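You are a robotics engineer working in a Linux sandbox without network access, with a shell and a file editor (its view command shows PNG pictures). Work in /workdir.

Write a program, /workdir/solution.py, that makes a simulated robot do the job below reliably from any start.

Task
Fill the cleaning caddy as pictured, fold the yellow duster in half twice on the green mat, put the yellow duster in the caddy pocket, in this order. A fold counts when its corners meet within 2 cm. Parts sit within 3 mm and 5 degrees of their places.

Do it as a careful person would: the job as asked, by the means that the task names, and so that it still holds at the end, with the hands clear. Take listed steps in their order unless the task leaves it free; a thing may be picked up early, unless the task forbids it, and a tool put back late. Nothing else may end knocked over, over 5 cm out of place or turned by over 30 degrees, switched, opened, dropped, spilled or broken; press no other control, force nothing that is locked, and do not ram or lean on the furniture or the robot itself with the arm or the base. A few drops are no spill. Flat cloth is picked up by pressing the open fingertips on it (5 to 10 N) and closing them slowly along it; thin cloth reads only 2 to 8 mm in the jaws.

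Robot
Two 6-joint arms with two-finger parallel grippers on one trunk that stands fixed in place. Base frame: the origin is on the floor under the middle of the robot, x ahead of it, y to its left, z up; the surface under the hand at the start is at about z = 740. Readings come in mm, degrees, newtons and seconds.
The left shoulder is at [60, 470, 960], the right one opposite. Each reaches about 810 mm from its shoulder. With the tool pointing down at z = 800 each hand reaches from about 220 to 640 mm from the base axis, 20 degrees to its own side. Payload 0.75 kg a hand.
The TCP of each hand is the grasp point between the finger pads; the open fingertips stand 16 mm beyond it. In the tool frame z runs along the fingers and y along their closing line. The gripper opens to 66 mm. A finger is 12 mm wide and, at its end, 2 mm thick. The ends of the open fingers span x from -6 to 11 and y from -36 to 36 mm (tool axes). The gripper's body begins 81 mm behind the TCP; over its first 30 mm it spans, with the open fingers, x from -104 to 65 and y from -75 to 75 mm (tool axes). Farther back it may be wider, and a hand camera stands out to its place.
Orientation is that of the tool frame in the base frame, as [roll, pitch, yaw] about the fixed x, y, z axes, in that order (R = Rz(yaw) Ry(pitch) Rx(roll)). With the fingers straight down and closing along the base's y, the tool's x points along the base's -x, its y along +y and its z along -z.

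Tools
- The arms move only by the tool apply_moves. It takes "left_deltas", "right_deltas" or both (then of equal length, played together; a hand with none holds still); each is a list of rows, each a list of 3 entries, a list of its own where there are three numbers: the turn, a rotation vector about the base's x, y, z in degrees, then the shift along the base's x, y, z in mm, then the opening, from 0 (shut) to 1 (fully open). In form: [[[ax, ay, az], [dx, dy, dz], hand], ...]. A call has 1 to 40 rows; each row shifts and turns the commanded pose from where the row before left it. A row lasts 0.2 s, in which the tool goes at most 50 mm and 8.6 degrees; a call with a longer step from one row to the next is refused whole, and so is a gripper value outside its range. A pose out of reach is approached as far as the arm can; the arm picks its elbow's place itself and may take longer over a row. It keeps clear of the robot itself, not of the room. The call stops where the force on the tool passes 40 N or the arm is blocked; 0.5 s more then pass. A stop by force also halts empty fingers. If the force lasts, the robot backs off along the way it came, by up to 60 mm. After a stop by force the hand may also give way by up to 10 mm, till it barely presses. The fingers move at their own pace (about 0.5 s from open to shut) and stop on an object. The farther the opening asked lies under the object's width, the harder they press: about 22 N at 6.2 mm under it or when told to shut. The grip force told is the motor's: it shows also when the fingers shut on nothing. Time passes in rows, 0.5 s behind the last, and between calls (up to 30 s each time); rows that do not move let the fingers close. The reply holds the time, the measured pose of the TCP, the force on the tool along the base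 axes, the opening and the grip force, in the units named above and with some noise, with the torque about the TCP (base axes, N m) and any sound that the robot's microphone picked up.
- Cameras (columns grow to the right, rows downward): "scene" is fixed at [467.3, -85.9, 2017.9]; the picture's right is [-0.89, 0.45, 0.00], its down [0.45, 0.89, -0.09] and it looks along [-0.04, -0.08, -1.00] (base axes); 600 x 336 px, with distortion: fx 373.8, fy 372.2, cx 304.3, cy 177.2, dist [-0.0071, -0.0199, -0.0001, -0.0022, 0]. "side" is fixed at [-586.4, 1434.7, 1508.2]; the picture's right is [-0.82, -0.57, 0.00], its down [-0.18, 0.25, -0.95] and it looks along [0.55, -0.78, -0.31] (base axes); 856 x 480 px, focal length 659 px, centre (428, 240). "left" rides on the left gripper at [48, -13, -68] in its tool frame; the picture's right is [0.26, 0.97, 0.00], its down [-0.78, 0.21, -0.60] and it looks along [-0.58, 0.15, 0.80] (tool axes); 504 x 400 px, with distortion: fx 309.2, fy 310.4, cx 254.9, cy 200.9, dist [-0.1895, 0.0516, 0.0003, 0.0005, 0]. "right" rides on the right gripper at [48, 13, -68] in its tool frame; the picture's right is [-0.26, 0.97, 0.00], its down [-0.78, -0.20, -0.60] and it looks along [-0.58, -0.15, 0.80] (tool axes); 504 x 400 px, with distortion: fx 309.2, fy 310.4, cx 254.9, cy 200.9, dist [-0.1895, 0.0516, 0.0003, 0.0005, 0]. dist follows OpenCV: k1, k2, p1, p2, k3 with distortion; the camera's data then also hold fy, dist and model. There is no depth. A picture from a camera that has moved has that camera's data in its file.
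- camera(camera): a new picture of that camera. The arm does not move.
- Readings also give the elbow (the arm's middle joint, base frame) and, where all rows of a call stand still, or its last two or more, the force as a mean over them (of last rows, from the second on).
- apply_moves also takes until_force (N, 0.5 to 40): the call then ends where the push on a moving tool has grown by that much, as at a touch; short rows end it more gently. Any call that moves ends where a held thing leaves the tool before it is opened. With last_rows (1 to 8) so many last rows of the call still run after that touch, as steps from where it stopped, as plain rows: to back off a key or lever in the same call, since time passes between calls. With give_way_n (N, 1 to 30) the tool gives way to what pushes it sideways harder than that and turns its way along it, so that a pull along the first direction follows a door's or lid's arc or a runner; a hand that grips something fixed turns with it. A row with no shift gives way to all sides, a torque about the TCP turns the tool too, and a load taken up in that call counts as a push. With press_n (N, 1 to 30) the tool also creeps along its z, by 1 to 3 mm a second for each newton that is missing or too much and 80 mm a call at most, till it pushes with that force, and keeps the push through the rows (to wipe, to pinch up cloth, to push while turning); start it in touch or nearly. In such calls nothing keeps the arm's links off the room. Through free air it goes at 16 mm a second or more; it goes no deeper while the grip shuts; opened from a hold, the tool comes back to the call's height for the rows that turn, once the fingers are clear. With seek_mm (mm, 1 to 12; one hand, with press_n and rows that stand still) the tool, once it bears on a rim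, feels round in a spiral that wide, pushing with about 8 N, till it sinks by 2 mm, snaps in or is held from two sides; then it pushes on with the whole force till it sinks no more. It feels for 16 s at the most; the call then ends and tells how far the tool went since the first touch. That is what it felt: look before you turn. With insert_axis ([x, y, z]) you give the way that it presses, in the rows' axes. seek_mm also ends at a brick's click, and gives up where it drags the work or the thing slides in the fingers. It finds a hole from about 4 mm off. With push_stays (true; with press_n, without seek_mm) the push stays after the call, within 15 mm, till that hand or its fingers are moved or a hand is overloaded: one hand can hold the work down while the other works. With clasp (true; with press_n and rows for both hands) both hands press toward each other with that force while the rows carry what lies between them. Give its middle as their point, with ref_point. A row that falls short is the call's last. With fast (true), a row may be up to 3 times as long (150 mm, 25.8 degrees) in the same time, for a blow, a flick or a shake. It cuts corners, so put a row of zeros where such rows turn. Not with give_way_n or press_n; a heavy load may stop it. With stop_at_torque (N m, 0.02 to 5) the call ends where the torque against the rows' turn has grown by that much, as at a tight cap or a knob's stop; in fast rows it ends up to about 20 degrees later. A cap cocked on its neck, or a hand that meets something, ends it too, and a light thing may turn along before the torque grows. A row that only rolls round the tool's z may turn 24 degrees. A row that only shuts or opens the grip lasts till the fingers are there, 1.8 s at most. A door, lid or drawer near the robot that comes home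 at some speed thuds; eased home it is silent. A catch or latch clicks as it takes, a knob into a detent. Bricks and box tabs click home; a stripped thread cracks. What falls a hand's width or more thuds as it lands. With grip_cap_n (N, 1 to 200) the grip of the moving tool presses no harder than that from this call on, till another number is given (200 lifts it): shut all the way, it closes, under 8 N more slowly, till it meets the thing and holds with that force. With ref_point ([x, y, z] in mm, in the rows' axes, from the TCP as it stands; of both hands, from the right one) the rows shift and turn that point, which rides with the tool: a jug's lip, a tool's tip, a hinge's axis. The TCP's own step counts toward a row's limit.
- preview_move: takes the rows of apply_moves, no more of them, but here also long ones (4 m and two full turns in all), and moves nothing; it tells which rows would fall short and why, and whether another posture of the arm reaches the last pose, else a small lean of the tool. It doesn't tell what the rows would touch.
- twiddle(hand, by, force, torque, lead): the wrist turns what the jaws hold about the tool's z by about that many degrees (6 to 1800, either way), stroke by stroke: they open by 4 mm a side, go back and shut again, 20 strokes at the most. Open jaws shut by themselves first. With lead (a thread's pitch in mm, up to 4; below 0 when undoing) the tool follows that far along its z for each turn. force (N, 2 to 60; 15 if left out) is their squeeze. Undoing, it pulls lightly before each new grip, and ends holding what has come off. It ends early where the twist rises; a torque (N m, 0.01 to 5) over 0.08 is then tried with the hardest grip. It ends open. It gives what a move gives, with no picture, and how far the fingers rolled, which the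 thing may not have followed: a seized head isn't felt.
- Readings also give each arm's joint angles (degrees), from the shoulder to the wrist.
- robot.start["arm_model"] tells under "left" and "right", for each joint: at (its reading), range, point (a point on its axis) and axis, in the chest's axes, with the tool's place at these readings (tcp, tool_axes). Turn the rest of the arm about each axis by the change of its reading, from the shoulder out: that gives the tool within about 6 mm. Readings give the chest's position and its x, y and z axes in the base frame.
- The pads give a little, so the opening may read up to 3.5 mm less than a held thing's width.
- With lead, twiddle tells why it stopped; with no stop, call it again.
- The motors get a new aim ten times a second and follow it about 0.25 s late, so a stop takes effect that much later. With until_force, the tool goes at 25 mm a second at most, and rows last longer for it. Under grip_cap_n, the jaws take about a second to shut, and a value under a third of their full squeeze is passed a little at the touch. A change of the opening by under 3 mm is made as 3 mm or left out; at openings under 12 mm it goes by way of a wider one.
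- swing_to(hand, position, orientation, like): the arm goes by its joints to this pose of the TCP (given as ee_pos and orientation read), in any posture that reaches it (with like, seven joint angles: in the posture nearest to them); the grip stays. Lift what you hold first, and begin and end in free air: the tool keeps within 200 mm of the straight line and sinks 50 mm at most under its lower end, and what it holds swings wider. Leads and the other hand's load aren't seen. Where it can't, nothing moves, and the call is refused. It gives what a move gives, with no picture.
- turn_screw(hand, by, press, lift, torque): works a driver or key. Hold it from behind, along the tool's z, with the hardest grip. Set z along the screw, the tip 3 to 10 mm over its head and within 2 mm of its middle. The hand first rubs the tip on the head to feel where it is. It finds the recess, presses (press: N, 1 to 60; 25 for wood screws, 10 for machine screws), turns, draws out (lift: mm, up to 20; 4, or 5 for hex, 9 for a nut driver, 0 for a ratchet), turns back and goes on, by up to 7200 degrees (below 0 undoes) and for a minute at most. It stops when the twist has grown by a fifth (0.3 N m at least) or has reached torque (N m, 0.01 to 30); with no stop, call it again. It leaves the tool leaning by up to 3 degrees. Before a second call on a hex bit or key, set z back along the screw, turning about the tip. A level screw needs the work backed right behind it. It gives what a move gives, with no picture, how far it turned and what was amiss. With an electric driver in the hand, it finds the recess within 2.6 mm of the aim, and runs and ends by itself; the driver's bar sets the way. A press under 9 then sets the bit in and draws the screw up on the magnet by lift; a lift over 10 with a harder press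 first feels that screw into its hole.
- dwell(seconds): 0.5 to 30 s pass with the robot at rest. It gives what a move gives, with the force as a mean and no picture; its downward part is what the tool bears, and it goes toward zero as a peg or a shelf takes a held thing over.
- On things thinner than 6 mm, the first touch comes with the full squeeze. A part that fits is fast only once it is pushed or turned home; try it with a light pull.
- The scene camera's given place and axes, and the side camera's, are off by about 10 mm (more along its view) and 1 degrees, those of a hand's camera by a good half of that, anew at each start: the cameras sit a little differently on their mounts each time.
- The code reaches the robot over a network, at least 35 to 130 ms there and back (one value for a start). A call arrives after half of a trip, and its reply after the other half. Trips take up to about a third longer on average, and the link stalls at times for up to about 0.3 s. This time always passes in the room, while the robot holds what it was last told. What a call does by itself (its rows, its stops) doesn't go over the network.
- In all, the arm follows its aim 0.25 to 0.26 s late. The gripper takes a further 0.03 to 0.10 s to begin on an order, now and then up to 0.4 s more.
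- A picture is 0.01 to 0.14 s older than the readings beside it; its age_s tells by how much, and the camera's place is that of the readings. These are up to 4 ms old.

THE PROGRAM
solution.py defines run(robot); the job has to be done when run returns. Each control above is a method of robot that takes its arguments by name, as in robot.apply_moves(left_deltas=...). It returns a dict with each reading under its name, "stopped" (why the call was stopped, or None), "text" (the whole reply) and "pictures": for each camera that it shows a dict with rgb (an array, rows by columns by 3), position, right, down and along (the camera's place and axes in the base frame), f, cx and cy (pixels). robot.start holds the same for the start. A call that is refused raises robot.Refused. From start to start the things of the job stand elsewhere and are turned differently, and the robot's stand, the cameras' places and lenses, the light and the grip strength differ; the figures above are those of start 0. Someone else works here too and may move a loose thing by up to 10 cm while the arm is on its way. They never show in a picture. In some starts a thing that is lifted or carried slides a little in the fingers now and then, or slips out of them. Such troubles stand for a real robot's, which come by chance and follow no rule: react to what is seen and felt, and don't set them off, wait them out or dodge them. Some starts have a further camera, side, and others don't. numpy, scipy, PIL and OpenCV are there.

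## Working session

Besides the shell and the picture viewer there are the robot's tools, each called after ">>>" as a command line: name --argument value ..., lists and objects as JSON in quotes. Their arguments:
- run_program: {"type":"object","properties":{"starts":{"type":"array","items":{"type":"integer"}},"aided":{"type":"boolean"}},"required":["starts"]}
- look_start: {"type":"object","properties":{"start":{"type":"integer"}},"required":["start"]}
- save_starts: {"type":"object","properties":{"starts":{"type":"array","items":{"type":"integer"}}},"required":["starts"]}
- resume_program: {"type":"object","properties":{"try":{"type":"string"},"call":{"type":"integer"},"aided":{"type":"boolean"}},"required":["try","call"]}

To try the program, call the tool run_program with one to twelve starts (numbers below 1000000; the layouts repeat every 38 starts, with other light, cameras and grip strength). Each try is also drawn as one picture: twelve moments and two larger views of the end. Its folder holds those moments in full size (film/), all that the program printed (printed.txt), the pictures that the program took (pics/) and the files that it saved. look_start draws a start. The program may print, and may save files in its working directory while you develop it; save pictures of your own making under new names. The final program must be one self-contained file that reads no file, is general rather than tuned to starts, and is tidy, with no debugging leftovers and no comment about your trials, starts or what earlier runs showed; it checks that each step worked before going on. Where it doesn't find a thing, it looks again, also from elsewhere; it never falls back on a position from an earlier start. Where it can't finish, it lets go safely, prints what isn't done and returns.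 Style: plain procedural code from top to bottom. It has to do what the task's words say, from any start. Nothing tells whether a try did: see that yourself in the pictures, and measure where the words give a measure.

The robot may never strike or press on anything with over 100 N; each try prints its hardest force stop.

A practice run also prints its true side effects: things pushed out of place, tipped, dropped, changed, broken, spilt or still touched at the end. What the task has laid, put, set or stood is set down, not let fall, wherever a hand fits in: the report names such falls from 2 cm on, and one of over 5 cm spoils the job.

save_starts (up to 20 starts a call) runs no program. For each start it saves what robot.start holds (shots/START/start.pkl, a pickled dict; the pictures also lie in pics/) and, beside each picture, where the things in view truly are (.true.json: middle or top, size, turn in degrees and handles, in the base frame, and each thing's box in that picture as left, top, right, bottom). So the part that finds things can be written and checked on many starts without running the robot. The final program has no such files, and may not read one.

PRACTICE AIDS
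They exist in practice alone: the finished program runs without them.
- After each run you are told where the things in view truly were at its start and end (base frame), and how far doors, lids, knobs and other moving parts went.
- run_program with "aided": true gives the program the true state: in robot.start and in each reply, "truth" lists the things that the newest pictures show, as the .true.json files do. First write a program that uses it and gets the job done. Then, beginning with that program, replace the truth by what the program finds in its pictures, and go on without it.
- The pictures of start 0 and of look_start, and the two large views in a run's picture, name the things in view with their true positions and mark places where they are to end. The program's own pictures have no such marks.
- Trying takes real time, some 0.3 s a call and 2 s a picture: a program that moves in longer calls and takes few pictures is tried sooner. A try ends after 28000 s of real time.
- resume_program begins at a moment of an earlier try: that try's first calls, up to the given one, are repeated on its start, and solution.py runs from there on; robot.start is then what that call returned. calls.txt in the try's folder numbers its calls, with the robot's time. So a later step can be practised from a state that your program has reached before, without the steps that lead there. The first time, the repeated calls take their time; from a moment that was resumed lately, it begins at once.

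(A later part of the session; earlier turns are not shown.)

```bash
cd /workdir; ls runs | tail -15; cat src/p9_cloth.py; cat src/e8.py 2>/dev/null || cat e8.py
```

```text
019_start62
019_start63
019_start82
020_start100
020_start101
020_start120
020_start138
020_start139
020_start24
020_start25
020_start44
020_start6
020_start62
020_start63
020_start82


# ---------------------------------------------------------------- handling the duster

JOINT_GIVE = np.array([.45, .28, .2, .2, .1, .2])  # degrees for each N m
PRESS = 6.5
DUSTER_HALF = 141.


def is_cloth(rgb):
    red, blue = ratios(rgb)
    return (red > .97) & (blue < .47) & (rgb[..., 0] > 60)


def duster_outline(views, middle, reach, z):
    """Points along the outline of the duster, as pictures show it on a level."""
    grid = ground(middle[:2] - reach, middle[:2] + reach, 1., z)
    votes = np.zeros(grid.shape[:2], np.float32)
    for view in views:
        pixels = project(view, grid)
        rgb = sample(view['rgb'], pixels)
        votes += (sample(unhidden(view), pixels) > .9) * np.where((rgb[..., 0] - rgb[..., 2] > .42 * np.percentile(rgb[..., 0], 95)) & is_cloth(rgb), 1, -2)
    mask = cv2.morphologyEx(np.uint8(votes > 0), cv2.MORPH_CLOSE, np.ones((15, 15)))
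    contours = cv2.findContours(cv2.morphologyEx(mask, cv2.MORPH_OPEN, np.ones((3, 3))), cv2.RETR_EXTERNAL, cv2.CHAIN_APPROX_NONE)[0]
    contour = max(contours, key=cv2.contourArea)
    return grid[contour[:, 0, 1], contour[:, 0, 0]]


def corners_of(outline):
    """The near left, near right, far right and far left corners of an outline."""
    angle = wrap(cv2.minAreaRect(np.float32(outline[:, :2]))[2], 90)
    reaches = [outline @ rot_z(angle + diagonal)[:, 0] for diagonal in (135, 225, 315, 45)]
    return np.array([outline[reach > reach.max() - 1.5].mean(0) for reach in reaches])


def fingertip(R):
    """The middle between the fingertips' lowest points, in the tool frame."""
    return np.array([2.5 + 6 * np.clip(-4 * R[2, 0], -1, 1), 0, 16])


def tip_of(bot, hand):
    p, R = pose(bot, hand)
    return p + R @ fingertip(R)


def pose_at(station):
    """The tool's pose at a station: the fingertips' point, the heading along which they close, the lean that way, tilt and roll."""
    R = rot_z(station[3]) @ rot_y(station[4]) @ tool_frame(-90, *station[5:])
    return station[:3] - R @ fingertip(R), R


def plan_stations(bot, hand, ways, gap):
    """The cost of taking a hand through these (point, heading, lean, leeway) with one tilt and roll, and the stations for it."""
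    solids, best = obstacles(bot), (np.inf, None)
    for roll in (0, 180):
        for tilt in sorted(range(-54, 55, 3), key=abs):
            total, stations = abs(tilt) / 10, []
            for point, towards, lean, leeway in ways:
                options = [(np.inf, None)]
                for change in range(-leeway, leeway + 1, 5):
                    station = np.r_[point, towards, lean + change, tilt, roll]
                    room = joint_room(hand, *pose_at(station))
                    if room > 3:
                        q = inverse(hand, *pose_at(station))
                        options.append((abs(change) / 15 + 20 / room + (q[5] / 120) ** 2 + (q[3] / 70) ** 2, station))
                cost, station = min(options, key=lambda option: option[0])
                total += cost / len(ways)
                if total >= best[0]:
                    break
                p, R = pose_at(station)
                free = clearance(hand, p + 12 * UP, R, gap if not stations else 30, solids)
                total += 10 / free / len(ways) if free > 3 else np.inf
                stations.append(station)
            if total < best[0] and np.abs(np.diff([inverse(hand, *pose_at(s))[5] for s in stations])).max() < 150:
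                best = (total, np.array(stations))
    return best


def through(hand, stations, pace=9.):
    """Joint angles along a rounded line through stations."""
    for _ in range(3):
        cuts = np.stack([.75 * stations[:-1] + .25 * stations[1:], .25 * stations[:-1] + .75 * stations[1:]], 1)
        stations = np.vstack([stations[0], cuts.reshape(-1, 7), stations[-1]])
    lengths = np.r_[0, np.cumsum(norm(np.diff(stations[:, :4], axis=0)))]
    along = steps(int(lengths[-1] / pace) + 1) * lengths[-1]
    return [inverse(hand, *pose_at(s)) for s in np.array([np.interp(along, lengths, column) for column in stations.T]).T]


def pressing_aim(bot, hand, p, R, force):
    """The command with which a hand at this pose bears straight down with a force."""
    q = reading_for(hand, p, R, bot[hand]['errors'])
    heights = [compose(forward(hand, q + step), (fingertip(R), R))[0][2] for step in np.vstack([np.eye(6), np.zeros(6)]) / 100]
    torques = force * np.degrees(heights[6] - np.array(heights[:6])) / 10
    leads = friction_leads(q)
    return q + np.where(np.arange(6) == 1, leads[1], leads.mean(0)) + JOINT_GIVE * torques


def pinch(bot, tools, gap, drift=0, force=PRESS):
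    """Press the open fingertips on the cloth at these poses and close them, while the hand drifts so far."""
    for hand, (p, R) in tools.items():
        travel(bot, hand, raised(hand, p, R, p[2] + 40), obstacles(bot), gap=gap)
    follow(bot, {hand: line(hand, pose(bot, hand), (p + 5 * UP, R), 8) for hand, (p, R) in tools.items()})
    for hand, (p, R) in tools.items():
        settle(bot, hand, p + 5 * UP, R, 1.5)
    openings = np.r_[[gap] * 6, np.linspace(gap, 14, 8)[1:], [0] * 4]
    forces = force * np.r_[0, .3, .6, [1] * 12, .4, 0]
    aims = {hand: [pressing_aim(bot, hand, p + drift * (1 - opening / gap), R, force) for opening, force in zip(openings, forces)]
            for hand, (p, R) in tools.items()}
    play(bot, {hand: aims[hand][:6] for hand in tools})  # DEV
    tell(bot, 'pressed')  # DEV
    play(bot, {hand: aims[hand][6:] for hand in tools}, {hand: openings[6:] / FULL_OPENING for hand in tools})


def draping(end, towards, length, lean):
    """The ways of a hand that lays down cloth hanging so long from it, moving along a heading till it is over a point."""
    return [(end - rot_z(towards)[:, 0] * back + up * UP, towards, lean * share, 30)
            for back, up, share in ((length + 35, length + 22, 0), (length + 12, length - 6, 0), (length - 19, length - 26, .2),
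                                    (15, 14, 1), (0, 11, 1))]


def release(bot, hands, away):
    follow(bot, {hand: [joints(bot, hand)] * 2 for hand in hands}, {hand: [.25, .4] for hand in hands})
    poses = {hand: pose(bot, hand) for hand in hands}
    follow(bot, {hand: line(hand, (p, R), raised(hand, p + 15 * away, R, p[2] + 70), 8) for hand, (p, R) in poses.items()})
V = [('force', (12, 40, 0), (18, 40, 0), (25, 40, 0)), ('S', .5, 8, 50, 4, 0), ('flip', .55, 8, 50, 4, 0), ('flip', .5, 8, 36, 6, 0),
     ('force', (12, 40, 30), (18, 40, 30), (7, 40, 30)), ('S', .5, 8, 36, 6, 0), ('S', .6, 8, 50, 4, -25), ('flip', .65, 8, 42, 5, 0),
     ('force', (12, 62, 0), (18, 62, 0), (12, 26, 0)), ('S', .4, 8, 42, 5, 20), ('flip', .5, 8, 42, 5, 20), ('S', .5, 6, 30, 7, 0)]


def experiment(bot):
    C = first_fold(bot)
    kind, *args = V[STARTS.index(START)]
    say('second', kind, *args)
    u, v = axes_of(C)
    mat = at_height(bot['mat'], MAT_TOP)
    if kind == 'force':
        for (force, gap, tilt), dy in zip(args, (0, -80, 70)):
            T0 = true_corners(bot)
            a = at_height(T0.mean(0) - u * 50 + v * dy, MAT_TOP + 3)
            cost, plan = plan_stations(bot, 'right', [(a, heading(-v), 0, 0), (a + 40 * UP, heading(-v), 0, 0)], gap)
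            if tilt:
                plan[:, 5] = tilt
            try:
                pinch(bot, {'right': pose_at(plan[0])}, gap, force=force)
            except Trouble as t:
                say('TRIAL', t)
            T1, g = true_corners(bot), bot['right']['gap']
            go(bot, {'right': plan})
            T2 = true_corners(bot)
            say('TRIAL', force, gap, tilt, 'g', g, 'closed', ((T1 - T0) @ v).round(), 'lifted', ((T2 - T0) @ v).round())
            look(bot, 'right')
            go(bot, {'right': plan[::-1]})
            p, R = pose_at(plan[0])
            play(bot, {'right': [pressing_aim(bot, 'right', p, R, 3)] * 8}, {'right': np.linspace(14, 66, 8) / 66})
            go(bot, {'right': plan})
        return
    share, out, gap, side, lean = args
    T = true_corners(bot)
    left, right = (T[0] + T[3]) / 2, (T[1] + T[2]) / 2
    edge = right - u * 138 * share
    near = bot['outline'][np.abs((bot['outline'] - edge) @ u) < 8]
    a = at_height(edge + v * (np.min((near - edge) @ v) + gap / 2 - out), MAT_TOP + 2)
    held, bite = a + v * gap / 2, gap - out
    R = heading(-v)
    if kind == 'flip':
        drag = max(0, left[1] - min(10, mat[1] + 30))
        end = at_height(left - u * 138 * share - v * drag, MAT_TOP)
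        ways = [(a, R, -side, 0), (held + 40 * UP, R, 0, 20), (end - v * 183 + 108 * UP, R, 0, 30),
                (end - v * 155 + 103 * UP, R, 0, 30), (end - v * (bite + 20) + 22 * UP, R, -lean, 30), (end - v * bite + 15 * UP, R, -lean, 30)]
        stop, outward, marks = 3, v, (0, 3)
    else:
        end = at_height(right - u * 138 * share + v * (mat[1] - 160 - right[1]), MAT_TOP)
        L = 282 - bite
        ways = [(a, R, -side, 0), (held + v * 30 + 100 * UP, R, 0, 30), (end - v * 25 + (L + 20) * UP, R, 0, 30), (end + (L - 8) * UP, R, 0, 30), (end + v * 30 + (L - 30) * UP, R, 0, 30),
                (end + v * 160 + 108 * UP, R, 0, 30),
                (end + v * 125 + 95 * UP, R, 0, 30), (end + v * (bite + 15) + 24 * UP, R, lean, 30), (end + v * bite + 15 * UP, R, lean, 30)]
        stop, outward, marks = 6, -v, (0, 3)
    cost, plan = plan_stations(bot, 'right', ways, gap)
    say('plan', round(cost, 1), plan[:, 4], plan[0, 5:])
    pinch(bot, {'right': pose_at(plan[0])}, gap, v * gap / 2)
    tell(bot, 'closed2')
    look(bot, 'right')
    plan[0, :3] = held
    if kind == 'S':
        go(bot, {'right': plan[:3]}, rest=4)
        tell(bot, 'hang2')
        look(bot, 'right')
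    go(bot, {'right': plan[2 * (kind == 'S'):stop]})
    tell(bot, 'apex2')
    look(bot, 'right')
    T = true_corners(bot)
    shift = at_height((T[0] + T[3]) / 2 - u * 138 * share - end, 0)
    plan[stop + 1:, :3] += shift
    end = end + shift
    go(bot, {'right': plan[stop - 1:]}, 7)
    tell(bot, 'there2')
    release(bot, ['right'], outward)
    result(bot, 'RESULT2')
    centre = end + u * 138 * (share - .5) - outward * 70
    inspect(bot, 'right', centre, facing('right', centre), 210, obstacles(bot))
    for place in (.9, .5, .12):
        p = at_height(end + u * 138 * (share - place), MAT_TOP + 10)
        brush(bot, p - outward * 75, p + outward * 8)
        result(bot, 'BRUSH')
    inspect(bot, 'right', centre, facing('right', centre), 210, obstacles(bot))
```

```bash
cd /workdir; cat x_cloth.py 2>/dev/null || cat src/x_cloth.py; cat build.sh; wc -l src/*.py
```

```text
STARTS = [25, 63, 101, 139, 6, 44, 82, 120, 24, 62, 100, 138]


def result(bot, label):
    C = true_corners(bot)
    say(label, *[(c - C[0]).round() for c in C[1:]], 'max %.0f' % max(norm(a - b) for a in C for b in C), 'top', TRUTH['yellow duster']['top_z'])


def observe(bot, z):
    park(bot, HANDS, obstacles(bot))
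    view = look(bot, 'scene')
    bot['outline'] = duster_outline([view], bot['mat'], 210, z)
    C = corners_of(bot['outline'])
    say('seen', *C[:, :2].round())
    return C


def axes_of(C):
    return unit(C[3] + C[2] - C[0] - C[1]), unit(C[0] + C[3] - C[1] - C[2])


def go(bot, plans, pace=9, rest=2):
    follow(bot, {h: (lambda p: p + p[-1:] * rest)(through(h, plans[h], pace)) for h in plans})


def first_fold(bot, inset=9, gap=40, lean=25):
    quick_bearings(bot)
    bot['parts'] = {n: seat(bot['caddy'], n) for n in PARTS}
    TAG[0] = 'yellow duster 1'
    C = observe(bot, CLOTH_TOP)
    u, v = axes_of(C)
    mat = at_height(bot['mat'], MAT_TOP)
    spine = at_height([max(345, mat[0] - 140), np.clip(C.mean(0)[1], mat[1] - 35, mat[1] + 35)], MAT_TOP)
    L = DUSTER_HALF - gap / 2
    plans = {}
    for h in HANDS:
        side = -SENSE[h] * v * (DUSTER_HALF - inset)
        a = C.mean(0) + side
        ways = [(a, heading(-u), 0, 0), (a + L * UP, heading(-u), 0, 30)] + draping(spine + side + u * gap / 2, heading(-u), L, lean)
        cost, plans[h] = plan_stations(bot, h, ways, gap)
    pinch(bot, {h: pose_at(plans[h][0]) for h in HANDS}, gap)
    go(bot, {h: plans[h][:3] for h in HANDS})
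    go(bot, {h: plans[h][2:] for h in HANDS}, 7)
    release(bot, HANDS, -u)
    T = true_corners(bot)
    say('RESULT', (T[3] - T[0]).round(), (T[2] - T[1]).round(), 'top', TRUTH['yellow duster']['top_z'])
    TAG[0] = 'yellow duster 2'
    return observe(bot, MAT_TOP + 4)


def brush(bot, a, b, lean=0):
    """closed fingers from a to b"""
    h = heading(b - a)
    cost, plan = plan_stations(bot, 'right', [(a + 30 * UP, h, lean, 30), (a, h, lean, 30), (a + (b - a) * .1, h, lean, 30), (b, h, lean, 30), (b + 40 * UP, h, lean, 30)], 0)
    travel(bot, 'right', pose_at(plan[0]), obstacles(bot), gap=0)
    go(bot, {'right': plan[:2]}, 6)
    settle(bot, 'right', *pose_at(plan[1]), 1)
    go(bot, {'right': plan[1:4]}, 6)
    tell(bot, 'brushed')
    go(bot, {'right': plan[3:]}, 8)
#!/bin/bash
# build.sh eN.py : experiment build;  build.sh : final build
cd /workdir
if [ -n "$1" ]; then cat src/p*.py src/x_log.py "$@" > solution.py; else cat src/p*.py > solution.py; fi
python3 -m py_compile solution.py && wc -l solution.py
  346 src/p1_base.py
  131 src/p2_calib.py
  138 src/p3_room.py
  269 src/p4_parts.py
   81 src/p5_caddy.py
  123 src/p6_plan.py
  184 src/p7_find.py
  363 src/p8_handle.py
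  124 src/p9_cloth.py
  126 src/x_log.py
 1885 total
```

```bash
cd /workdir; cat src/p1_base.py src/x_log.py
```

```text
"""Fill the cleaning caddy, fold the duster twice and lay it in the caddy's pocket.

Lengths are in mm and angles in degrees. A pose is a position and a rotation matrix in the base frame.
"""
from functools import cache

import cv2
import numpy as np
from scipy.spatial import cKDTree
from scipy.spatial.transform import Rotation

# ---------------------------------------------------------------- the robot

HANDS = ('left', 'right')
SHOULDER = {'left': np.array([60., 470., 960.]), 'right': np.array([60., -470., 960.])}
SENSE = {'left': -1, 'right': 1}
UPPER_ARM, FOREARM, WRIST_TO_TCP = np.array([59.55, 0., 300.]), 300., 199.7
JOINT_LOW = np.array([-150., -45., 22., -100., 6., -168.])
JOINT_HIGH = np.array([150., 71.5, 165., 100., 120., 168.])
CAMERA_AT = {'left': np.array([47.3, -12.6, -67.]), 'right': np.array([47.5, 12.6, -68.6])}
CAMERA_TURN = {'left': [-31.155, -23.985, 72.43], 'right': [-25.677, -33.36, 100.8]}
FULL_OPENING = 66.
# The likely size of an arm's errors: its joints (6), its camera's place and turn (3 + 3), its foot's place and lean (3 + 2).
ERROR_SPREAD = np.array([1., .4, .4, 2.5, 1.5, 2.5, 4, 4, 4, .35, .35, .1, 3.5, 3.5, 1.2, .3, .3])
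UP = np.array([0., 0., 1.])
TABLE = 740.


class Trouble(Exception):
    """A step did not work."""


# ---------------------------------------------------------------- geometry

def rot_z(angle):
    c, s = np.cos(np.radians(angle)), np.sin(np.radians(angle))
    return np.array([[c, -s, 0.], [s, c, 0.], [0., 0., 1.]])


def rot_y(angle):
    c, s = np.cos(np.radians(angle)), np.sin(np.radians(angle))
    return np.array([[c, 0., s], [0., 1., 0.], [-s, 0., c]])


def turn(vector):
    return Rotation.from_rotvec(vector, degrees=True).as_matrix()


def turn_of(R):
    return Rotation.from_matrix(R).as_rotvec(degrees=True)


def norm(v):
    return np.sqrt(np.einsum('...i,...i', v, v))


def unit(v):
    return v / np.maximum(norm(v), 1e-9)[..., None]


def heading(v):
    return np.degrees(np.arctan2(v[1], v[0]))


def wrap(angle, period=360.):
    return (angle + period / 2) % period - period / 2


def at_height(p, z):
    return np.array([p[0], p[1], z])


def compose(outer, inner):
    return outer[0] + outer[1] @ inner[0], outer[1] @ inner[1]


def invert(frame):
    return -frame[0] @ frame[1], frame[1].T


def refine(misfit, x, prior, spread, tolerance, noise):
    """One Gauss-Newton step on x; misfits well beyond the tolerance count for little."""
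    now = misfit(x)
    slopes = np.array([(misfit(x + step) - now) * 1e3 for step in np.diag(spread) / 1e3]).reshape(len(x), -1)
    weighted = slopes / (1 + (now / tolerance) ** 2) / noise ** 2
    return x - spread * np.linalg.solve(weighted @ slopes.T + np.eye(len(x)), weighted @ now + (x - prior) / spread)


def tool_frame(towards, tilt=0., roll=0.):
    """Fingers down, leaning by tilt to point towards a heading; with no roll they close across that heading."""
    return rot_z(towards) @ rot_y(180 - tilt) @ rot_z(roll)


def forward(hand, q):
    """The tool's pose at these joint angles."""
    s = SENSE[hand]
    R = rot_z(s * q[0]) @ rot_y(q[1])
    p = SHOULDER[hand] + R @ UPPER_ARM
    R = R @ rot_y(q[2])
    p = p + R[:, 2] * FOREARM
    R = R @ rot_z(s * q[3]) @ rot_y(q[4]) @ rot_z(s * q[5])
    return p + R[:, 2] * WRIST_TO_TCP, R


def inverse(hand, p, R):
    """The joint angles, elbow up, for a pose of the tool; the arm is stretched towards a pose out of reach."""
    s = SENSE[hand]
    w = p - R[:, 2] * WRIST_TO_TCP - SHOULDER[hand]
    upper, crank = norm(UPPER_ARM), np.arctan2(UPPER_ARM[0], UPPER_ARM[2])
    bend = np.arccos(np.clip((w @ w - upper ** 2 - FOREARM ** 2) / (2 * upper * FOREARM), -1, 1))
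    lean = np.arctan2(norm(w[:2]), w[2]) - np.arctan2(FOREARM * np.sin(bend), upper + FOREARM * np.cos(bend))
    M = (rot_z(heading(w)) @ rot_y(np.degrees(lean + bend))).T @ R
    return np.degrees([s * np.arctan2(w[1], w[0]), lean - crank, bend + crank, s * np.arctan2(M[1, 2], M[0, 2]),
                       np.arccos(np.clip(M[2, 2], -1, 1)), s * np.arctan2(M[2, 1], -M[2, 0])])


def joint_room(hand, p, R):
    """By how many degrees the joints stay inside their comfortable range at this pose; below 0 if they don't."""
    q = inverse(hand, p, R)
    return min(np.min(q - JOINT_LOW), np.min(JOINT_HIGH - q))


# ---------------------------------------------------------------- moving

def note_readings(bot, reply):
    for hand in HANDS:
        R = Rotation.from_euler('xyz', reply[hand + '_orientation'], degrees=True).as_matrix()
        bot[hand].update(read=inverse(hand, np.array(reply[hand + '_ee_pos']), R), gap=reply[hand + '_opening'],
                         squeeze=reply[hand + '_grip_force'], force=np.array(reply[hand + '_wrist_force']))
    bot['stopped'] = reply['stopped']


def wake(robot):
    """The program's picture of the robot: for each arm its readings, its last command and its calibration."""
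    bot = {'robot': robot, 'gains': {}}
    for hand in HANDS:
        bot[hand] = {'errors': 0 * ERROR_SPREAD, 'grip': 1., 'holds': None, 'load': (), 'width': 0.}
    note_readings(bot, robot.start)
    for hand in HANDS:
        anchor(bot, hand)
    return bot


def friction_leads(q):
    """How far each joint's command leads its reading while it turns backward and forward; the shoulder's load adds to it."""
    upper, fore, tool = np.sin(np.radians([q[1] + 11, q[1] + q[2], q[1] + q[2] + q[4]]))
    return np.array([[-.14, -.35 - 1.35 * upper - .7 * fore - .15 * tool, -.8, -.1, -.2, -.15],
                     [.14, -.05 - .35 * upper - .1 * tool, -.1, .1, .22, .15]])


def anchor(bot, hand):
    """Rows only shift the command, so set it outright, to where the hand is now."""
    arm = bot[hand]
    arm['aim'] = arm['read'] + friction_leads(arm['read']).mean(0)
    p, R = forward(hand, arm['aim'])
    angles = Rotation.from_matrix(R).as_euler('xyz', degrees=True)
    try:
        note_readings(bot, bot['robot'].swing_to(hand=hand, position=p.tolist(), orientation=angles.tolist(),
                                                 like=np.insert(arm['read'], 2, 0).tolist()))
    except bot['robot'].Refused:
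        arm['aim'] = arm['read']


def true_pose(hand, read, errors):
    p, R = forward(hand, read + errors[:6])
    lean = turn([*errors[15:], 0])
    return SHOULDER[hand] + errors[12:15] + lean @ (p - SHOULDER[hand]), lean @ R


def reading_for(hand, p, R, errors):
    lean = turn([*errors[15:], 0])
    return inverse(hand, SHOULDER[hand] + (p - SHOULDER[hand] - errors[12:15]) @ lean, lean.T @ R) - errors[:6]


def pose(bot, hand):
    return true_pose(hand, bot[hand]['read'], bot[hand]['errors'])


def joints(bot, hand):
    """The joint angles that would put a faultless arm's tool where this one's is."""
    return inverse(hand, *pose(bot, hand))


def steps(count):
    """Fractions of a way that start and end gently."""
    t = np.arange(1, count + 1) / count
    return t - .6 * np.sin(2 * np.pi * t) / (2 * np.pi)


def line(hand, start, end, pace=25.):
    """Joint angles, one set a row, along the straight way between two poses."""
    (p, R), (p_end, R_end) = start, end
    spin = turn_of(R_end @ R.T)
    count = int(max(1, np.ceil(max(norm(p_end - p) / pace, norm(spin) / 5))))
    return [inverse(hand, p + (p_end - p) * t, turn(spin * t) @ R) for t in steps(count)]


def arc(hand, q, q_end, pace=28.):
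    """Joint angles, one set a row, turning all joints evenly."""
    poses = [forward(hand, q + (q_end - q) * t) for t in np.linspace(0, 1, 7)]
    length = sum(norm(b[0] - a[0]) for a, b in zip(poses, poses[1:]))
    angle = sum(norm(turn_of(b[1] @ a[1].T)) for a, b in zip(poses, poses[1:]))
    return [q + (q_end - q) * t for t in steps(int(max(1, np.ceil(max(length / pace, angle / 12)))))]


def aims_for(hand, arm, path):
    """The commands that make the soft, sticking joints follow a path."""
    at, aim, aims = arm['read'].copy(), arm['aim'].copy(), []
    for q in path:
        wanted = reading_for(hand, *forward(hand, q), arm['errors'])
        moves, leads = np.abs(wanted - at) > .04, friction_leads(wanted)
        aim[moves] = (wanted + np.where(wanted > at, leads[1], leads[0]))[moves]
        at[moves] = wanted[moves]
        aims.append(aim.copy())
    return aims


def row_between(hand, q, q_next, grip):
    (p, R), (p_next, R_next) = forward(hand, q), forward(hand, q_next)
    return [turn_of(R_next @ R.T).tolist(), (p_next - p).tolist(), float(grip)]


def astray(arm):
    """Whether an arm's joints are farther from their command than friction and a touch explain."""
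    lead, leads = arm['aim'] - arm['read'], friction_leads(arm['read'])
    return np.max(np.maximum(lead - leads[1], leads[0] - lead) / [1, 1, 1, 2, 2, 2]) > 3


def play(bot, aims, grips=None):
    """Send lists of commanded joint angles, and of openings, to one or both arms."""
    count = max(len(a) for a in aims.values())
    rows, last = {hand: [] for hand in aims}, {hand: bot[hand]['aim'] for hand in aims}
    for i in range(count):
        goal = {hand: aims[hand][min(i, len(aims[hand]) - 1)] for hand in aims}
        whole = [row_between(hand, last[hand], goal[hand], 0) for hand in aims]
        parts = int(max(1, np.ceil(max(max(norm(spin) / 8, norm(shift) / 46) for spin, shift, _ in whole))))
        for hand in aims:
            if grips and hand in grips:
                bot[hand]['grip'] = grips[hand][min(i, len(grips[hand]) - 1)]
            between = np.linspace(last[hand], goal[hand], parts + 1)
            rows[hand] += [row_between(hand, a, b, bot[hand]['grip']) for a, b in zip(between, between[1:])]
        last = goal
    for hand in aims:
        bot[hand]['aim'] = last[hand]
    for first in range(0, len(rows[hand]), 40):
        deltas = {hand + '_deltas': rows[hand][first:first + 40] for hand in aims}
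        note_readings(bot, bot['robot'].apply_moves(**deltas))
        if bot['stopped']:
            break
    reason = bot['stopped'] or any(astray(bot[hand]) for hand in aims) and 'an arm fell short of its goal'
    if reason:
        for hand in aims:
            anchor(bot, hand)
        raise Trouble(reason)


def follow(bot, paths, grips=None):
    """Lead one or both arms along paths of joint angles."""
    play(bot, {hand: aims_for(hand, bot[hand], paths[hand]) for hand in paths}, grips)


def move(bot, hand, p, R, pace=25.):
    follow(bot, {hand: line(hand, pose(bot, hand), (p, R), pace)})


def settle(bot, hand, p, R, within, tries=3):
    """Nudge the joints until the tool is truly at this pose."""
    arm = bot[hand]
    for _ in range(tries):
        if norm(pose(bot, hand)[0] - p) < within:
            return
        off = reading_for(hand, p, R, arm['errors']) - arm['read']
        lead, leads = arm['aim'] - arm['read'], friction_leads(arm['read'])
        lead = np.where(off > 0, np.maximum(lead, leads[1] - .1), np.minimum(lead, leads[0] + .1))
        play(bot, {hand: [np.where(np.abs(off) > [.05, .05, .08, .12, .12, .3], arm['read'] + off + lead, arm['aim'])]})


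def set_grip(bot, hand, gap, rows=1):
    grips = np.linspace(bot[hand]['grip'], np.clip(gap / FULL_OPENING, 0, 1), rows + 1)[1:]
    play(bot, {hand: [bot[hand]['aim']] * rows}, {hand: grips})


# ---------------------------------------------------------------- seeing

def camera_pose(hand, read, errors):
    p, R = true_pose(hand, read, errors)
    return p + R @ (CAMERA_AT[hand] + errors[6:9]), R @ turn(errors[9:12]) @ turn(CAMERA_TURN[hand])


def place_camera(view, errors):
    p, R = true_pose(view['camera'], view['read'], errors)
    view['p'], view['R'] = camera_pose(view['camera'], view['read'], errors)
    view['mount'] = ((view['p'] - p) @ R, R.T @ view['R'])


def view_of(bot, camera, picture):
    axes = np.array([picture['right'], picture['down'], picture['along']], float).T
    rgb = cv2.GaussianBlur(picture['rgb'].astype(np.float32), (0, 0), .7) * bot['gains'].get(camera, 1)
    view = {'camera': camera, 'rgb': rgb,
            'p': np.array(picture['position'], float), 'R': Rotation.from_matrix(axes).as_matrix(),
            'f': np.array([picture['f'], picture.get('fy', picture['f'])]),
            'c': np.array([picture['cx'], picture['cy']]), 'dist': np.array(picture.get('dist', np.zeros(5)), float)}
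    if camera in HANDS:
        R = view['R'] @ turn(CAMERA_TURN[camera]).T
        view['read'] = inverse(camera, view['p'] - R @ CAMERA_AT[camera], R)
        view['gap'] = bot[camera]['gap']
        place_camera(view, bot[camera]['errors'])
    elif camera in bot:
        view['p'], view['R'] = bot[camera]
    return view


def look(bot, camera):
    return view_of(bot, camera, bot['robot'].camera(camera=camera)['pictures'][camera])


def project(view, points):
    """Pixels of points in the base frame; points far outside the view land far outside the picture."""
    local = (points - view['p']) @ view['R']
    x, y = (local[..., i] / np.maximum(local[..., 2], 1e-3) for i in (0, 1))
    r2 = np.minimum(x * x + y * y, 2.5)
    k1, k2, p1, p2, k3 = view['dist']
    gain = 1 + r2 * (k1 + r2 * (k2 + r2 * k3))
    bent = np.stack([x * gain + 2 * p1 * x * y + p2 * (r2 + 2 * x * x),
                     y * gain + 2 * p2 * x * y + p1 * (r2 + 2 * y * y)], -1)
    return np.clip(bent * view['f'] + view['c'], -1e4, 1e4)


def rays(view, pixels):
    """Directions of pixels in the camera's axes."""
    K = np.array([[view['f'][0], 0, view['c'][0]], [0, view['f'][1], view['c'][1]], [0, 0, 1]])
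    flat = cv2.undistortPointsIter(np.asarray(pixels, float).reshape(-1, 1, 2), K, view['dist'], None, None,
                                   (cv2.TERM_CRITERIA_COUNT, 20, 0))[:, 0]
    return np.c_[flat, np.ones(len(flat))]


def on_level(p, directions, z):
    return p + directions * ((z - p[2]) / np.minimum(directions[..., 2], -1e-3))[..., None]


def sample(image, pixels, outside=0.):
    """Values of an image at pixels of any shape."""
    flat = pixels.reshape(-1, 2).astype(np.float32)
    padded = np.concatenate([flat, np.zeros((-len(flat) % 1024, 2), np.float32)]).reshape(-1, 1024, 2)
    values = cv2.remap(image, padded, None, cv2.INTER_LINEAR, borderValue=(outside,) * 4)
    return values.reshape((-1,) + image.shape[2:])[:len(flat)].reshape(pixels.shape[:-1] + image.shape[2:])


# ---- development harness (not part of the final program)
import pickle, traceback, time
LOG = []
TRUTH = {}
np.set_printoptions(precision=1, suppress=True, linewidth=200)


class Spy:
    def __init__(self, robot):
        self.robot, self.start, self.Refused, self.clock, self.n = robot, robot.start, robot.Refused, 0, 0
        TRUTH.update({t['name']: t for t in robot.start.get('truth', [])})

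    def __getattr__(self, name):
        def call(**kw):
            r = getattr(self.robot, name)(**kw)
            self.n += 1
            for t in r.get('truth', []):
                o = TRUTH.get(t['name'])
                if o and 'centre' in t and t['name'] in (*PARTS, 'cleaning caddy', 'yellow duster') and BOT and t['name'] not in TAG[0]:
                    if norm(np.subtract(t['centre'], o['centre'])) > 4:
                        say('!! MOVED', t['name'], o['centre'], t['centre'], t.get('tilt'), 'during', name, TAG[0])
            TRUTH.update({t['name']: t for t in r.get('truth', [])})
            self.clock = r.get('clock', self.clock)
            e = dict(call=name, n=self.n, kw=kw, reply={k: v for k, v in r.items() if k != 'text'}, clock=self.clock, tag=TAG[0])
            if BOT:
                e['bot'] = {h: {k: np.copy(v) for k, v in BOT[0][h].items() if k in ('aim', 'errors', 'gap', 'lead')} for h in HANDS}
                e['mat'] = BOT[0].get('mat')
                e['state'] = pickle.dumps({k: v for k, v in BOT[0].items() if k not in ('robot', 'ground')})
            LOG.append(e)
            return r
        return call


TAG, BOT, OFFSET = [''], [], [0]
import os
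START = int(os.getcwd().split('start')[-1].split('_')[0]) if 'start' in os.getcwd() else -1


def say(*a):
    with open('say.txt', 'a') as f:
        print('[%d %.0fs]' % (BOT[0]['robot'].n, BOT[0]['robot'].clock), *a, file=f)


def run(robot):
    bot = wake(Spy(robot))
    BOT.append(bot)
    try:
        experiment(bot)
    except Exception:
        say(traceback.format_exc())
        print(traceback.format_exc()[-400:])
    finally:
        pickle.dump({k: v for k, v in bot.items() if k != 'robot'}, open('bot.pkl', 'wb'))
        pickle.dump(LOG, open('log.pkl', 'wb'))


def truth_off(bot, name, p):
    if name not in TRUTH or 'green mat' not in TRUTH:
        return ''
    c = at_height(bot['mat'], 0) + rot_z(bot['mat'][2]) @ (np.array(TRUTH[name]['centre'], float) - at_height(TRUTH['green mat']['top'], 0))
    return 'TRUTH %s tilt %s' % (np.round((p - c)[:2], 1), TRUTH[name].get('tilt'))


def truth_of(name):
    t = TRUTH.get(name)
    return t and (t['centre'], t.get('tilt'), 'caddy', TRUTH['cleaning caddy']['centre'])


def load_state(bot, run, call):
    entry = [e for e in pickle.load(open(f'/workdir/runs/{run}/log.pkl', 'rb')) if e['n'] == call][0]
    old = pickle.load(open(f'/workdir/runs/{run}/bot.pkl', 'rb'))
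    bot.update(pickle.loads(entry['state']))
    if 'ground' in old:
        bot['ground'] = old['ground']
    note_readings(bot, bot['robot'].start)
    bot['robot'].n = call


def cal_point(bot, c):
    return at_height(bot['mat'], 0) + rot_z(bot['mat'][2]) @ (np.array(c, float) - at_height(TRUTH['green mat']['top'], 0))


def true_corners(bot):
    return np.array([cal_point(bot, c) for c in TRUTH['yellow duster']['own_corners']])


def quick_bearings(bot):
    """calibration (cached by start number); parts and caddy from the truth"""
    import glob
    bot.update({'leaflet': behind_mat(np.array([400., 0, 0])), 'parts': {}, 'filled': [], 'last seen': {}})
    park(bot, HANDS, unexplored(bot))
    scene = look(bot, 'scene')
    old = [pickle.load(open(f, 'rb')) for f in sorted(glob.glob(f'/workdir/runs/*_start{START}/bot.pkl')) if f.split('/')[3] >= '015']
    old = [o for o in old if 'ground' in o]
    if old:
        for k in ('mat', 'gains', 'scene', 'leaflet', 'ground'):
            bot[k] = old[0][k]
        for h in HANDS:
            bot[h]['errors'] = old[0][h]['errors']
    else:
        bot['mat'] = find_mat([scene])
        bot['leaflet'], views = behind_mat(bot['mat']), []
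        TAG[0] = 'mat'
        for hand in HANDS:
            target = at_height(bot['mat'], MAT_TOP) + [-30, -SENSE[hand] * 50, 0]
            for p, R in most_varied(hand, viewpoints(hand, target, (300, 460), unexplored(bot), .75), 10):
                views.append(look_from(bot, hand, p, R, unexplored(bot)))
            park(bot, [hand], unexplored(bot))
        balance_colours(bot, views + [scene])
        calibrate(bot, views, bot['mat'])
        align_scene_camera(bot, scene)
        find_ground(bot, scene)
        bot['leaflet'] = fit_leaflet(views + [scene], fit_leaflet([scene], behind_mat(bot['mat'])))
    k = TRUTH['cleaning caddy']
    bot['caddy'] = (cal_point(bot, k['centre']) + [0, 0, 13], rot_z(k['yaw'] + bot['mat'][2]))
    bot['parts'] = {n: (at_height(cal_point(bot, TRUTH[n]['centre']), TRUTH[n]['foot_top_z'][0]), rot_z(TRUTH[n]['yaw'] * ('size' in PARTS[n])))
                    for n in PARTS if n in TRUTH}


def tell(bot, what):
    C = true_corners(bot)
    f = lambda a: '(' + ' '.join('%.0f' % x for x in a) + ')'
    say(what, *[f(c) for c in C], 'top %.0f open %.2f' % (TRUTH['yellow duster']['top_z'], TRUTH['yellow duster']['lies_open']),
        *[h[0] + f(tip_of(bot, h)) + ' g%.1f F%.0f' % (bot[h]['gap'], bot[h]['force'][2]) for h in HANDS if tip_of(bot, h)[2] < 950])
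```

```bash
cd /workdir; for s in 24 25 6 62 63 101; do echo == $s; cut -c1-260 runs/020_start$s/say.txt | tail -n +4 | head -24; tail -3 runs/020_start$s/printed.txt | cut -c1-200; done
```

```text
== 24
[18 55s] seen [345.  32.] [ 371. -242.] [ 503. -223.] [472.  50.]
[18 55s] second force (12, 62, 0) (18, 62, 0) (12, 26, 0)
[23 66s] pressed (476 55 743) (501 -226 743) (506 -227 745) (475 52 745) top 756 open 0.53 r(440 -94 744) g62.0 F18
[25 77s] TRIAL 12 62 0 g 7.6 closed [-20.  27.  28. -35.] lifted [-29.  48.  51. -45.]
[33 94s] pressed (489 52 743) (508 -214 743) (511 -217 745) (492 37 745) top 760 open 0.51 r(457 -172 744) g62.0 F27
[35 100s] TRIAL 18 62 0 g 2.8 closed [-13.  13.  13. -10.] lifted [-22.  30.  30. -19.]
[42 116s] pressed (491 30 743) (511 -221 743) (515 -226 745) (495 18 745) top 771 open 0.47 r(447 -37 744) g26.0 F20
[44 125s] TRIAL 12 26 0 g 1.6 closed [-2.  0. -3.  8.] lifted [ 3.  0. -3.  2.]
== 25
[17 54s] seen [351. 127.] [ 359. -148.] [ 495. -139.] [482. 137.]
[17 54s] second force (12, 40, 0) (18, 40, 0) (25, 40, 0)
[20 64s] pressed (486 141 743) (495 -140 743) (499 -143 745) (485 138 745) top 757 open 0.55 r(441 -5 743) g39.8 F20
[22 74s] TRIAL 12 40 0 g 4.5 closed [-23.  24.  27. -22.] lifted [-40.  37.  41. -39.]
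[29 84s] pressed (490 141 743) (515 -119 743) (518 -120 745) (488 138 745) top 768 open 0.51 r(455 -75 743) g39.7 F24
[31 90s] TRIAL 18 40 0 g 2.4 closed [-2. 18. 11. -2.] lifted [-12.  36.  10. -12.]
[35 96s] Traceback (most recent call last):
  File "solution.py", line 1809, in run
    experiment(bot)
    ~~~~~~~~~~^^^^^
  File "solution.py", line 1965, in experiment
    pinch(bot, {'right': pose_at(plan[0])}, gap, force=force)
                                 ~~~~^^^
TypeError: 'NoneType' object is not subscriptable

                                 ~~~~^^^
TypeError: 'NoneType' object is not subscriptable

== 6
[18 56s] seen [357. 157.] [ 355. -118.] [ 491. -113.] [487. 163.]
[18 56s] second force (12, 40, 30) (18, 40, 30) (7, 40, 30)
[20 63s] TRIAL an arm fell short of its goal
[22 64s] Traceback (most recent call last):
  File "solution.py", line 1809, in run
    experiment(bot)
    ~~~~~~~~~~^^^^^
  File "solution.py", line 1969, in experiment
    go(bot, {'right': plan})
    ~~^^^^^^^^^^^^^^^^^^^^^^
  File "solution.py", line 1908, in go
    follow(bot, {h: (lambda p: p + p[-1:] * rest)(through(h, plans[h], pace)) for h in plans})
    ~~~~~~^^^^^^^^^^^^^^^^^^^^^^^^^^^^^^^^^^^^^^^^^^^^^^^^^^^^^^^^^^^^^^^^^^^^^^^^^^^^^^^^^^^^
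  File "solution.py", line 259, in follow
    play(bot, {hand: aims_for(hand, bot[hand], paths[hand]) for hand in paths}, grips)
    ~~~~^^^^^^^^^^^^^^^^^^^^^^^^^^^^^^^^^^^^^^^^^^^^^^^^^^^^^^^^^^^^^^^^^^^^^^^^^^^^^^
  File "solution.py", line 254, in play
    raise Trouble(reason)
<run_path>.Trouble: an arm fell short of its goal

    raise Trouble(reason)
<run_path>.Trouble: an arm fell short of its goal

== 62
[17 57s] seen [347.  33.] [ 372. -240.] [ 500. -223.] [472.  49.]
[17 57s] second S 0.4 8 42 5 20
[17 57s] plan 0.9 [-5.  0.  0.  0.  0.  0.  0. 20. 20.] [  0. 180.]
[23 68s] pressed (476 54 743) (498 -227 743) (505 -227 744) (475 53 745) top 756 open 0.53 r(447 -220 745) g41.8 F14
[24 71s] closed2 (478 44 743) (499 -232 743) (506 -232 744) (477 43 745) top 756 open 0.53 r(446 -203 744) g0.0 F3
[26 79s] hang2 (478 44 743) (499 -234 743) (506 -234 744) (477 43 745) top 756 open 0.53
[28 86s] apex2 (478 44 743) (499 -234 743) (506 -234 744) (477 43 745) top 756 open 0.53 r(433 -95 850) g0.0 F1
[30 94s] there2 (478 44 743) (499 -234 743) (506 -234 744) (477 43 745) top 756 open 0.53 r(418 70 755) g0.0 F-3
[32 98s] RESULT2 [  22. -278.    0.] [  29. -278.    1.] [-1. -1.  2.] max 280 top 756.0
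[38 111s] brushed (478 44 743) (499 -234 743) (506 -234 744) (477 43 745) top 756 open 0.53 r(353 18 751) g0.0 F-1
[39 113s] BRUSH [  22. -278.    0.] [  29. -278.    1.] [-1. -1.  2.] max 280 top 756.0
[42 121s] brushed (478 44 743) (499 -234 743) (506 -234 744) (477 43 745) top 756 open 0.53 r(407 26 750) g0.0 F-4
[43 124s] BRUSH [  22. -278.    0.] [  29. -278.    1.] [-1. -1.  2.] max 280 top 756.0
[49 134s] brushed (478 44 743) (499 -234 743) (506 -234 744) (477 43 745) top 756 open 0.53 r(459 33 751) g0.0 F-5
[50 137s] BRUSH [  22. -278.    0.] [  29. -278.    1.] [-1. -1.  2.] max 280 top 756.0
== 63
[18 57s] seen [352. 125.] [ 359. -149.] [ 494. -141.] [482. 133.]
[18 57s] second S 0.5 8 50 4 0
[18 57s] plan 1.2 [-4.  0.  0.  0.  0. 10.  0.  0.  0.] [  0. 180.]
[23 67s] pressed (486 139 743) (491 -143 743) (499 -145 744) (485 136 745) top 756 open 0.55 r(426 -130 745) g49.9 F12
[24 70s] closed2 (485 128 743) (494 -149 743) (501 -151 744) (484 125 745) top 756 open 0.53 r(427 -111 743) g0.0 F4
[26 78s] hang2 (485 128 743) (494 -151 743) (502 -153 744) (484 126 745) top 756 open 0.53
[28 84s] apex2 (485 128 743) (494 -151 743) (502 -153 744) (484 126 745) top 756 open 0.53 r(421 12 849) g0.0 F-1
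[31 91s] Traceback (most recent call last):
  File "solution.py", line 1809, in run
    experiment(bot)
    ~~~~~~~~~~^^^^^
  File "solution.py", line 2016, in experiment
    go(bot, {'right': plan[stop - 1:]}, 7)
    ~~^^^^^^^^^^^^^^^^^^^^^^^^^^^^^^^^^^^^
  File "solution.py", line 1908, in go
    follow(bot, {h: (lambda p: p + p[-1:] * rest)(through(h, plans[h], pace)) for h in plans})
    ~~~~~~^^^^^^^^^^^^^^^^^^^^^^^^^^^^^^^^^^^^^^^^^^^^^^^^^^^^^^^^^^^^^^^^^^^^^^^^^^^^^^^^^^^^
  File "solution.py", line 259, in follow
    play(bot, {hand: aims_for(hand, bot[hand], paths[hand]) for hand in paths}, grips)
    ~~~~^^^^^^^^^^^^^^^^^^^^^^^^^^^^^^^^^^^^^^^^^^^^^^^^^^^^^^^^^^^^^^^^^^^^^^^^^^^^^^
  File "solution.py", line 254, in play
    raise Trouble(reason)
<run_path>.Trouble: an arm fell short of its goal

    raise Trouble(reason)
<run_path>.Trouble: an arm fell short of its goal

== 101
[19 55s] seen [349. 126.] [ 360. -147.] [ 494. -137.] [479. 136.]
[19 55s] second flip 0.55 8 50 4 0
[19 55s] plan 1.2 [-4.  0.  0.  0.  0.  0.] [  0. 180.]
[24 66s] pressed (484 142 743) (494 -139 743) (498 -142 745) (484 139 745) top 757 open 0.55 r(420 -129 745) g50.2 F12
[25 68s] closed2 (483 130 743) (495 -147 743) (499 -149 745) (482 127 745) top 757 open 0.52 r(421 -110 744) g0.7 F5
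[27 73s] apex2 (482 132 743) (495 -148 743) (499 -150 745) (482 128 745) top 757 open 0.54 r(422 -179 850) g0.7 F-2
[31 82s] Traceback (most recent call last):
  File "solution.py", line 1809, in run
    experiment(bot)
    ~~~~~~~~~~^^^^^
  File "solution.py", line 2016, in experiment
    go(bot, {'right': plan[stop - 1:]}, 7)
    ~~^^^^^^^^^^^^^^^^^^^^^^^^^^^^^^^^^^^^
  File "solution.py", line 1908, in go
    follow(bot, {h: (lambda p: p + p[-1:] * rest)(through(h, plans[h], pace)) for h in plans})
    ~~~~~~^^^^^^^^^^^^^^^^^^^^^^^^^^^^^^^^^^^^^^^^^^^^^^^^^^^^^^^^^^^^^^^^^^^^^^^^^^^^^^^^^^^^
  File "solution.py", line 259, in follow
    play(bot, {hand: aims_for(hand, bot[hand], paths[hand]) for hand in paths}, grips)
    ~~~~^^^^^^^^^^^^^^^^^^^^^^^^^^^^^^^^^^^^^^^^^^^^^^^^^^^^^^^^^^^^^^^^^^^^^^^^^^^^^^
  File "solution.py", line 254, in play
    raise Trouble(reason)
<run_path>.Trouble: an arm fell short of its goal

    raise Trouble(reason)
<run_path>.Trouble: an arm fell short of its goal
```

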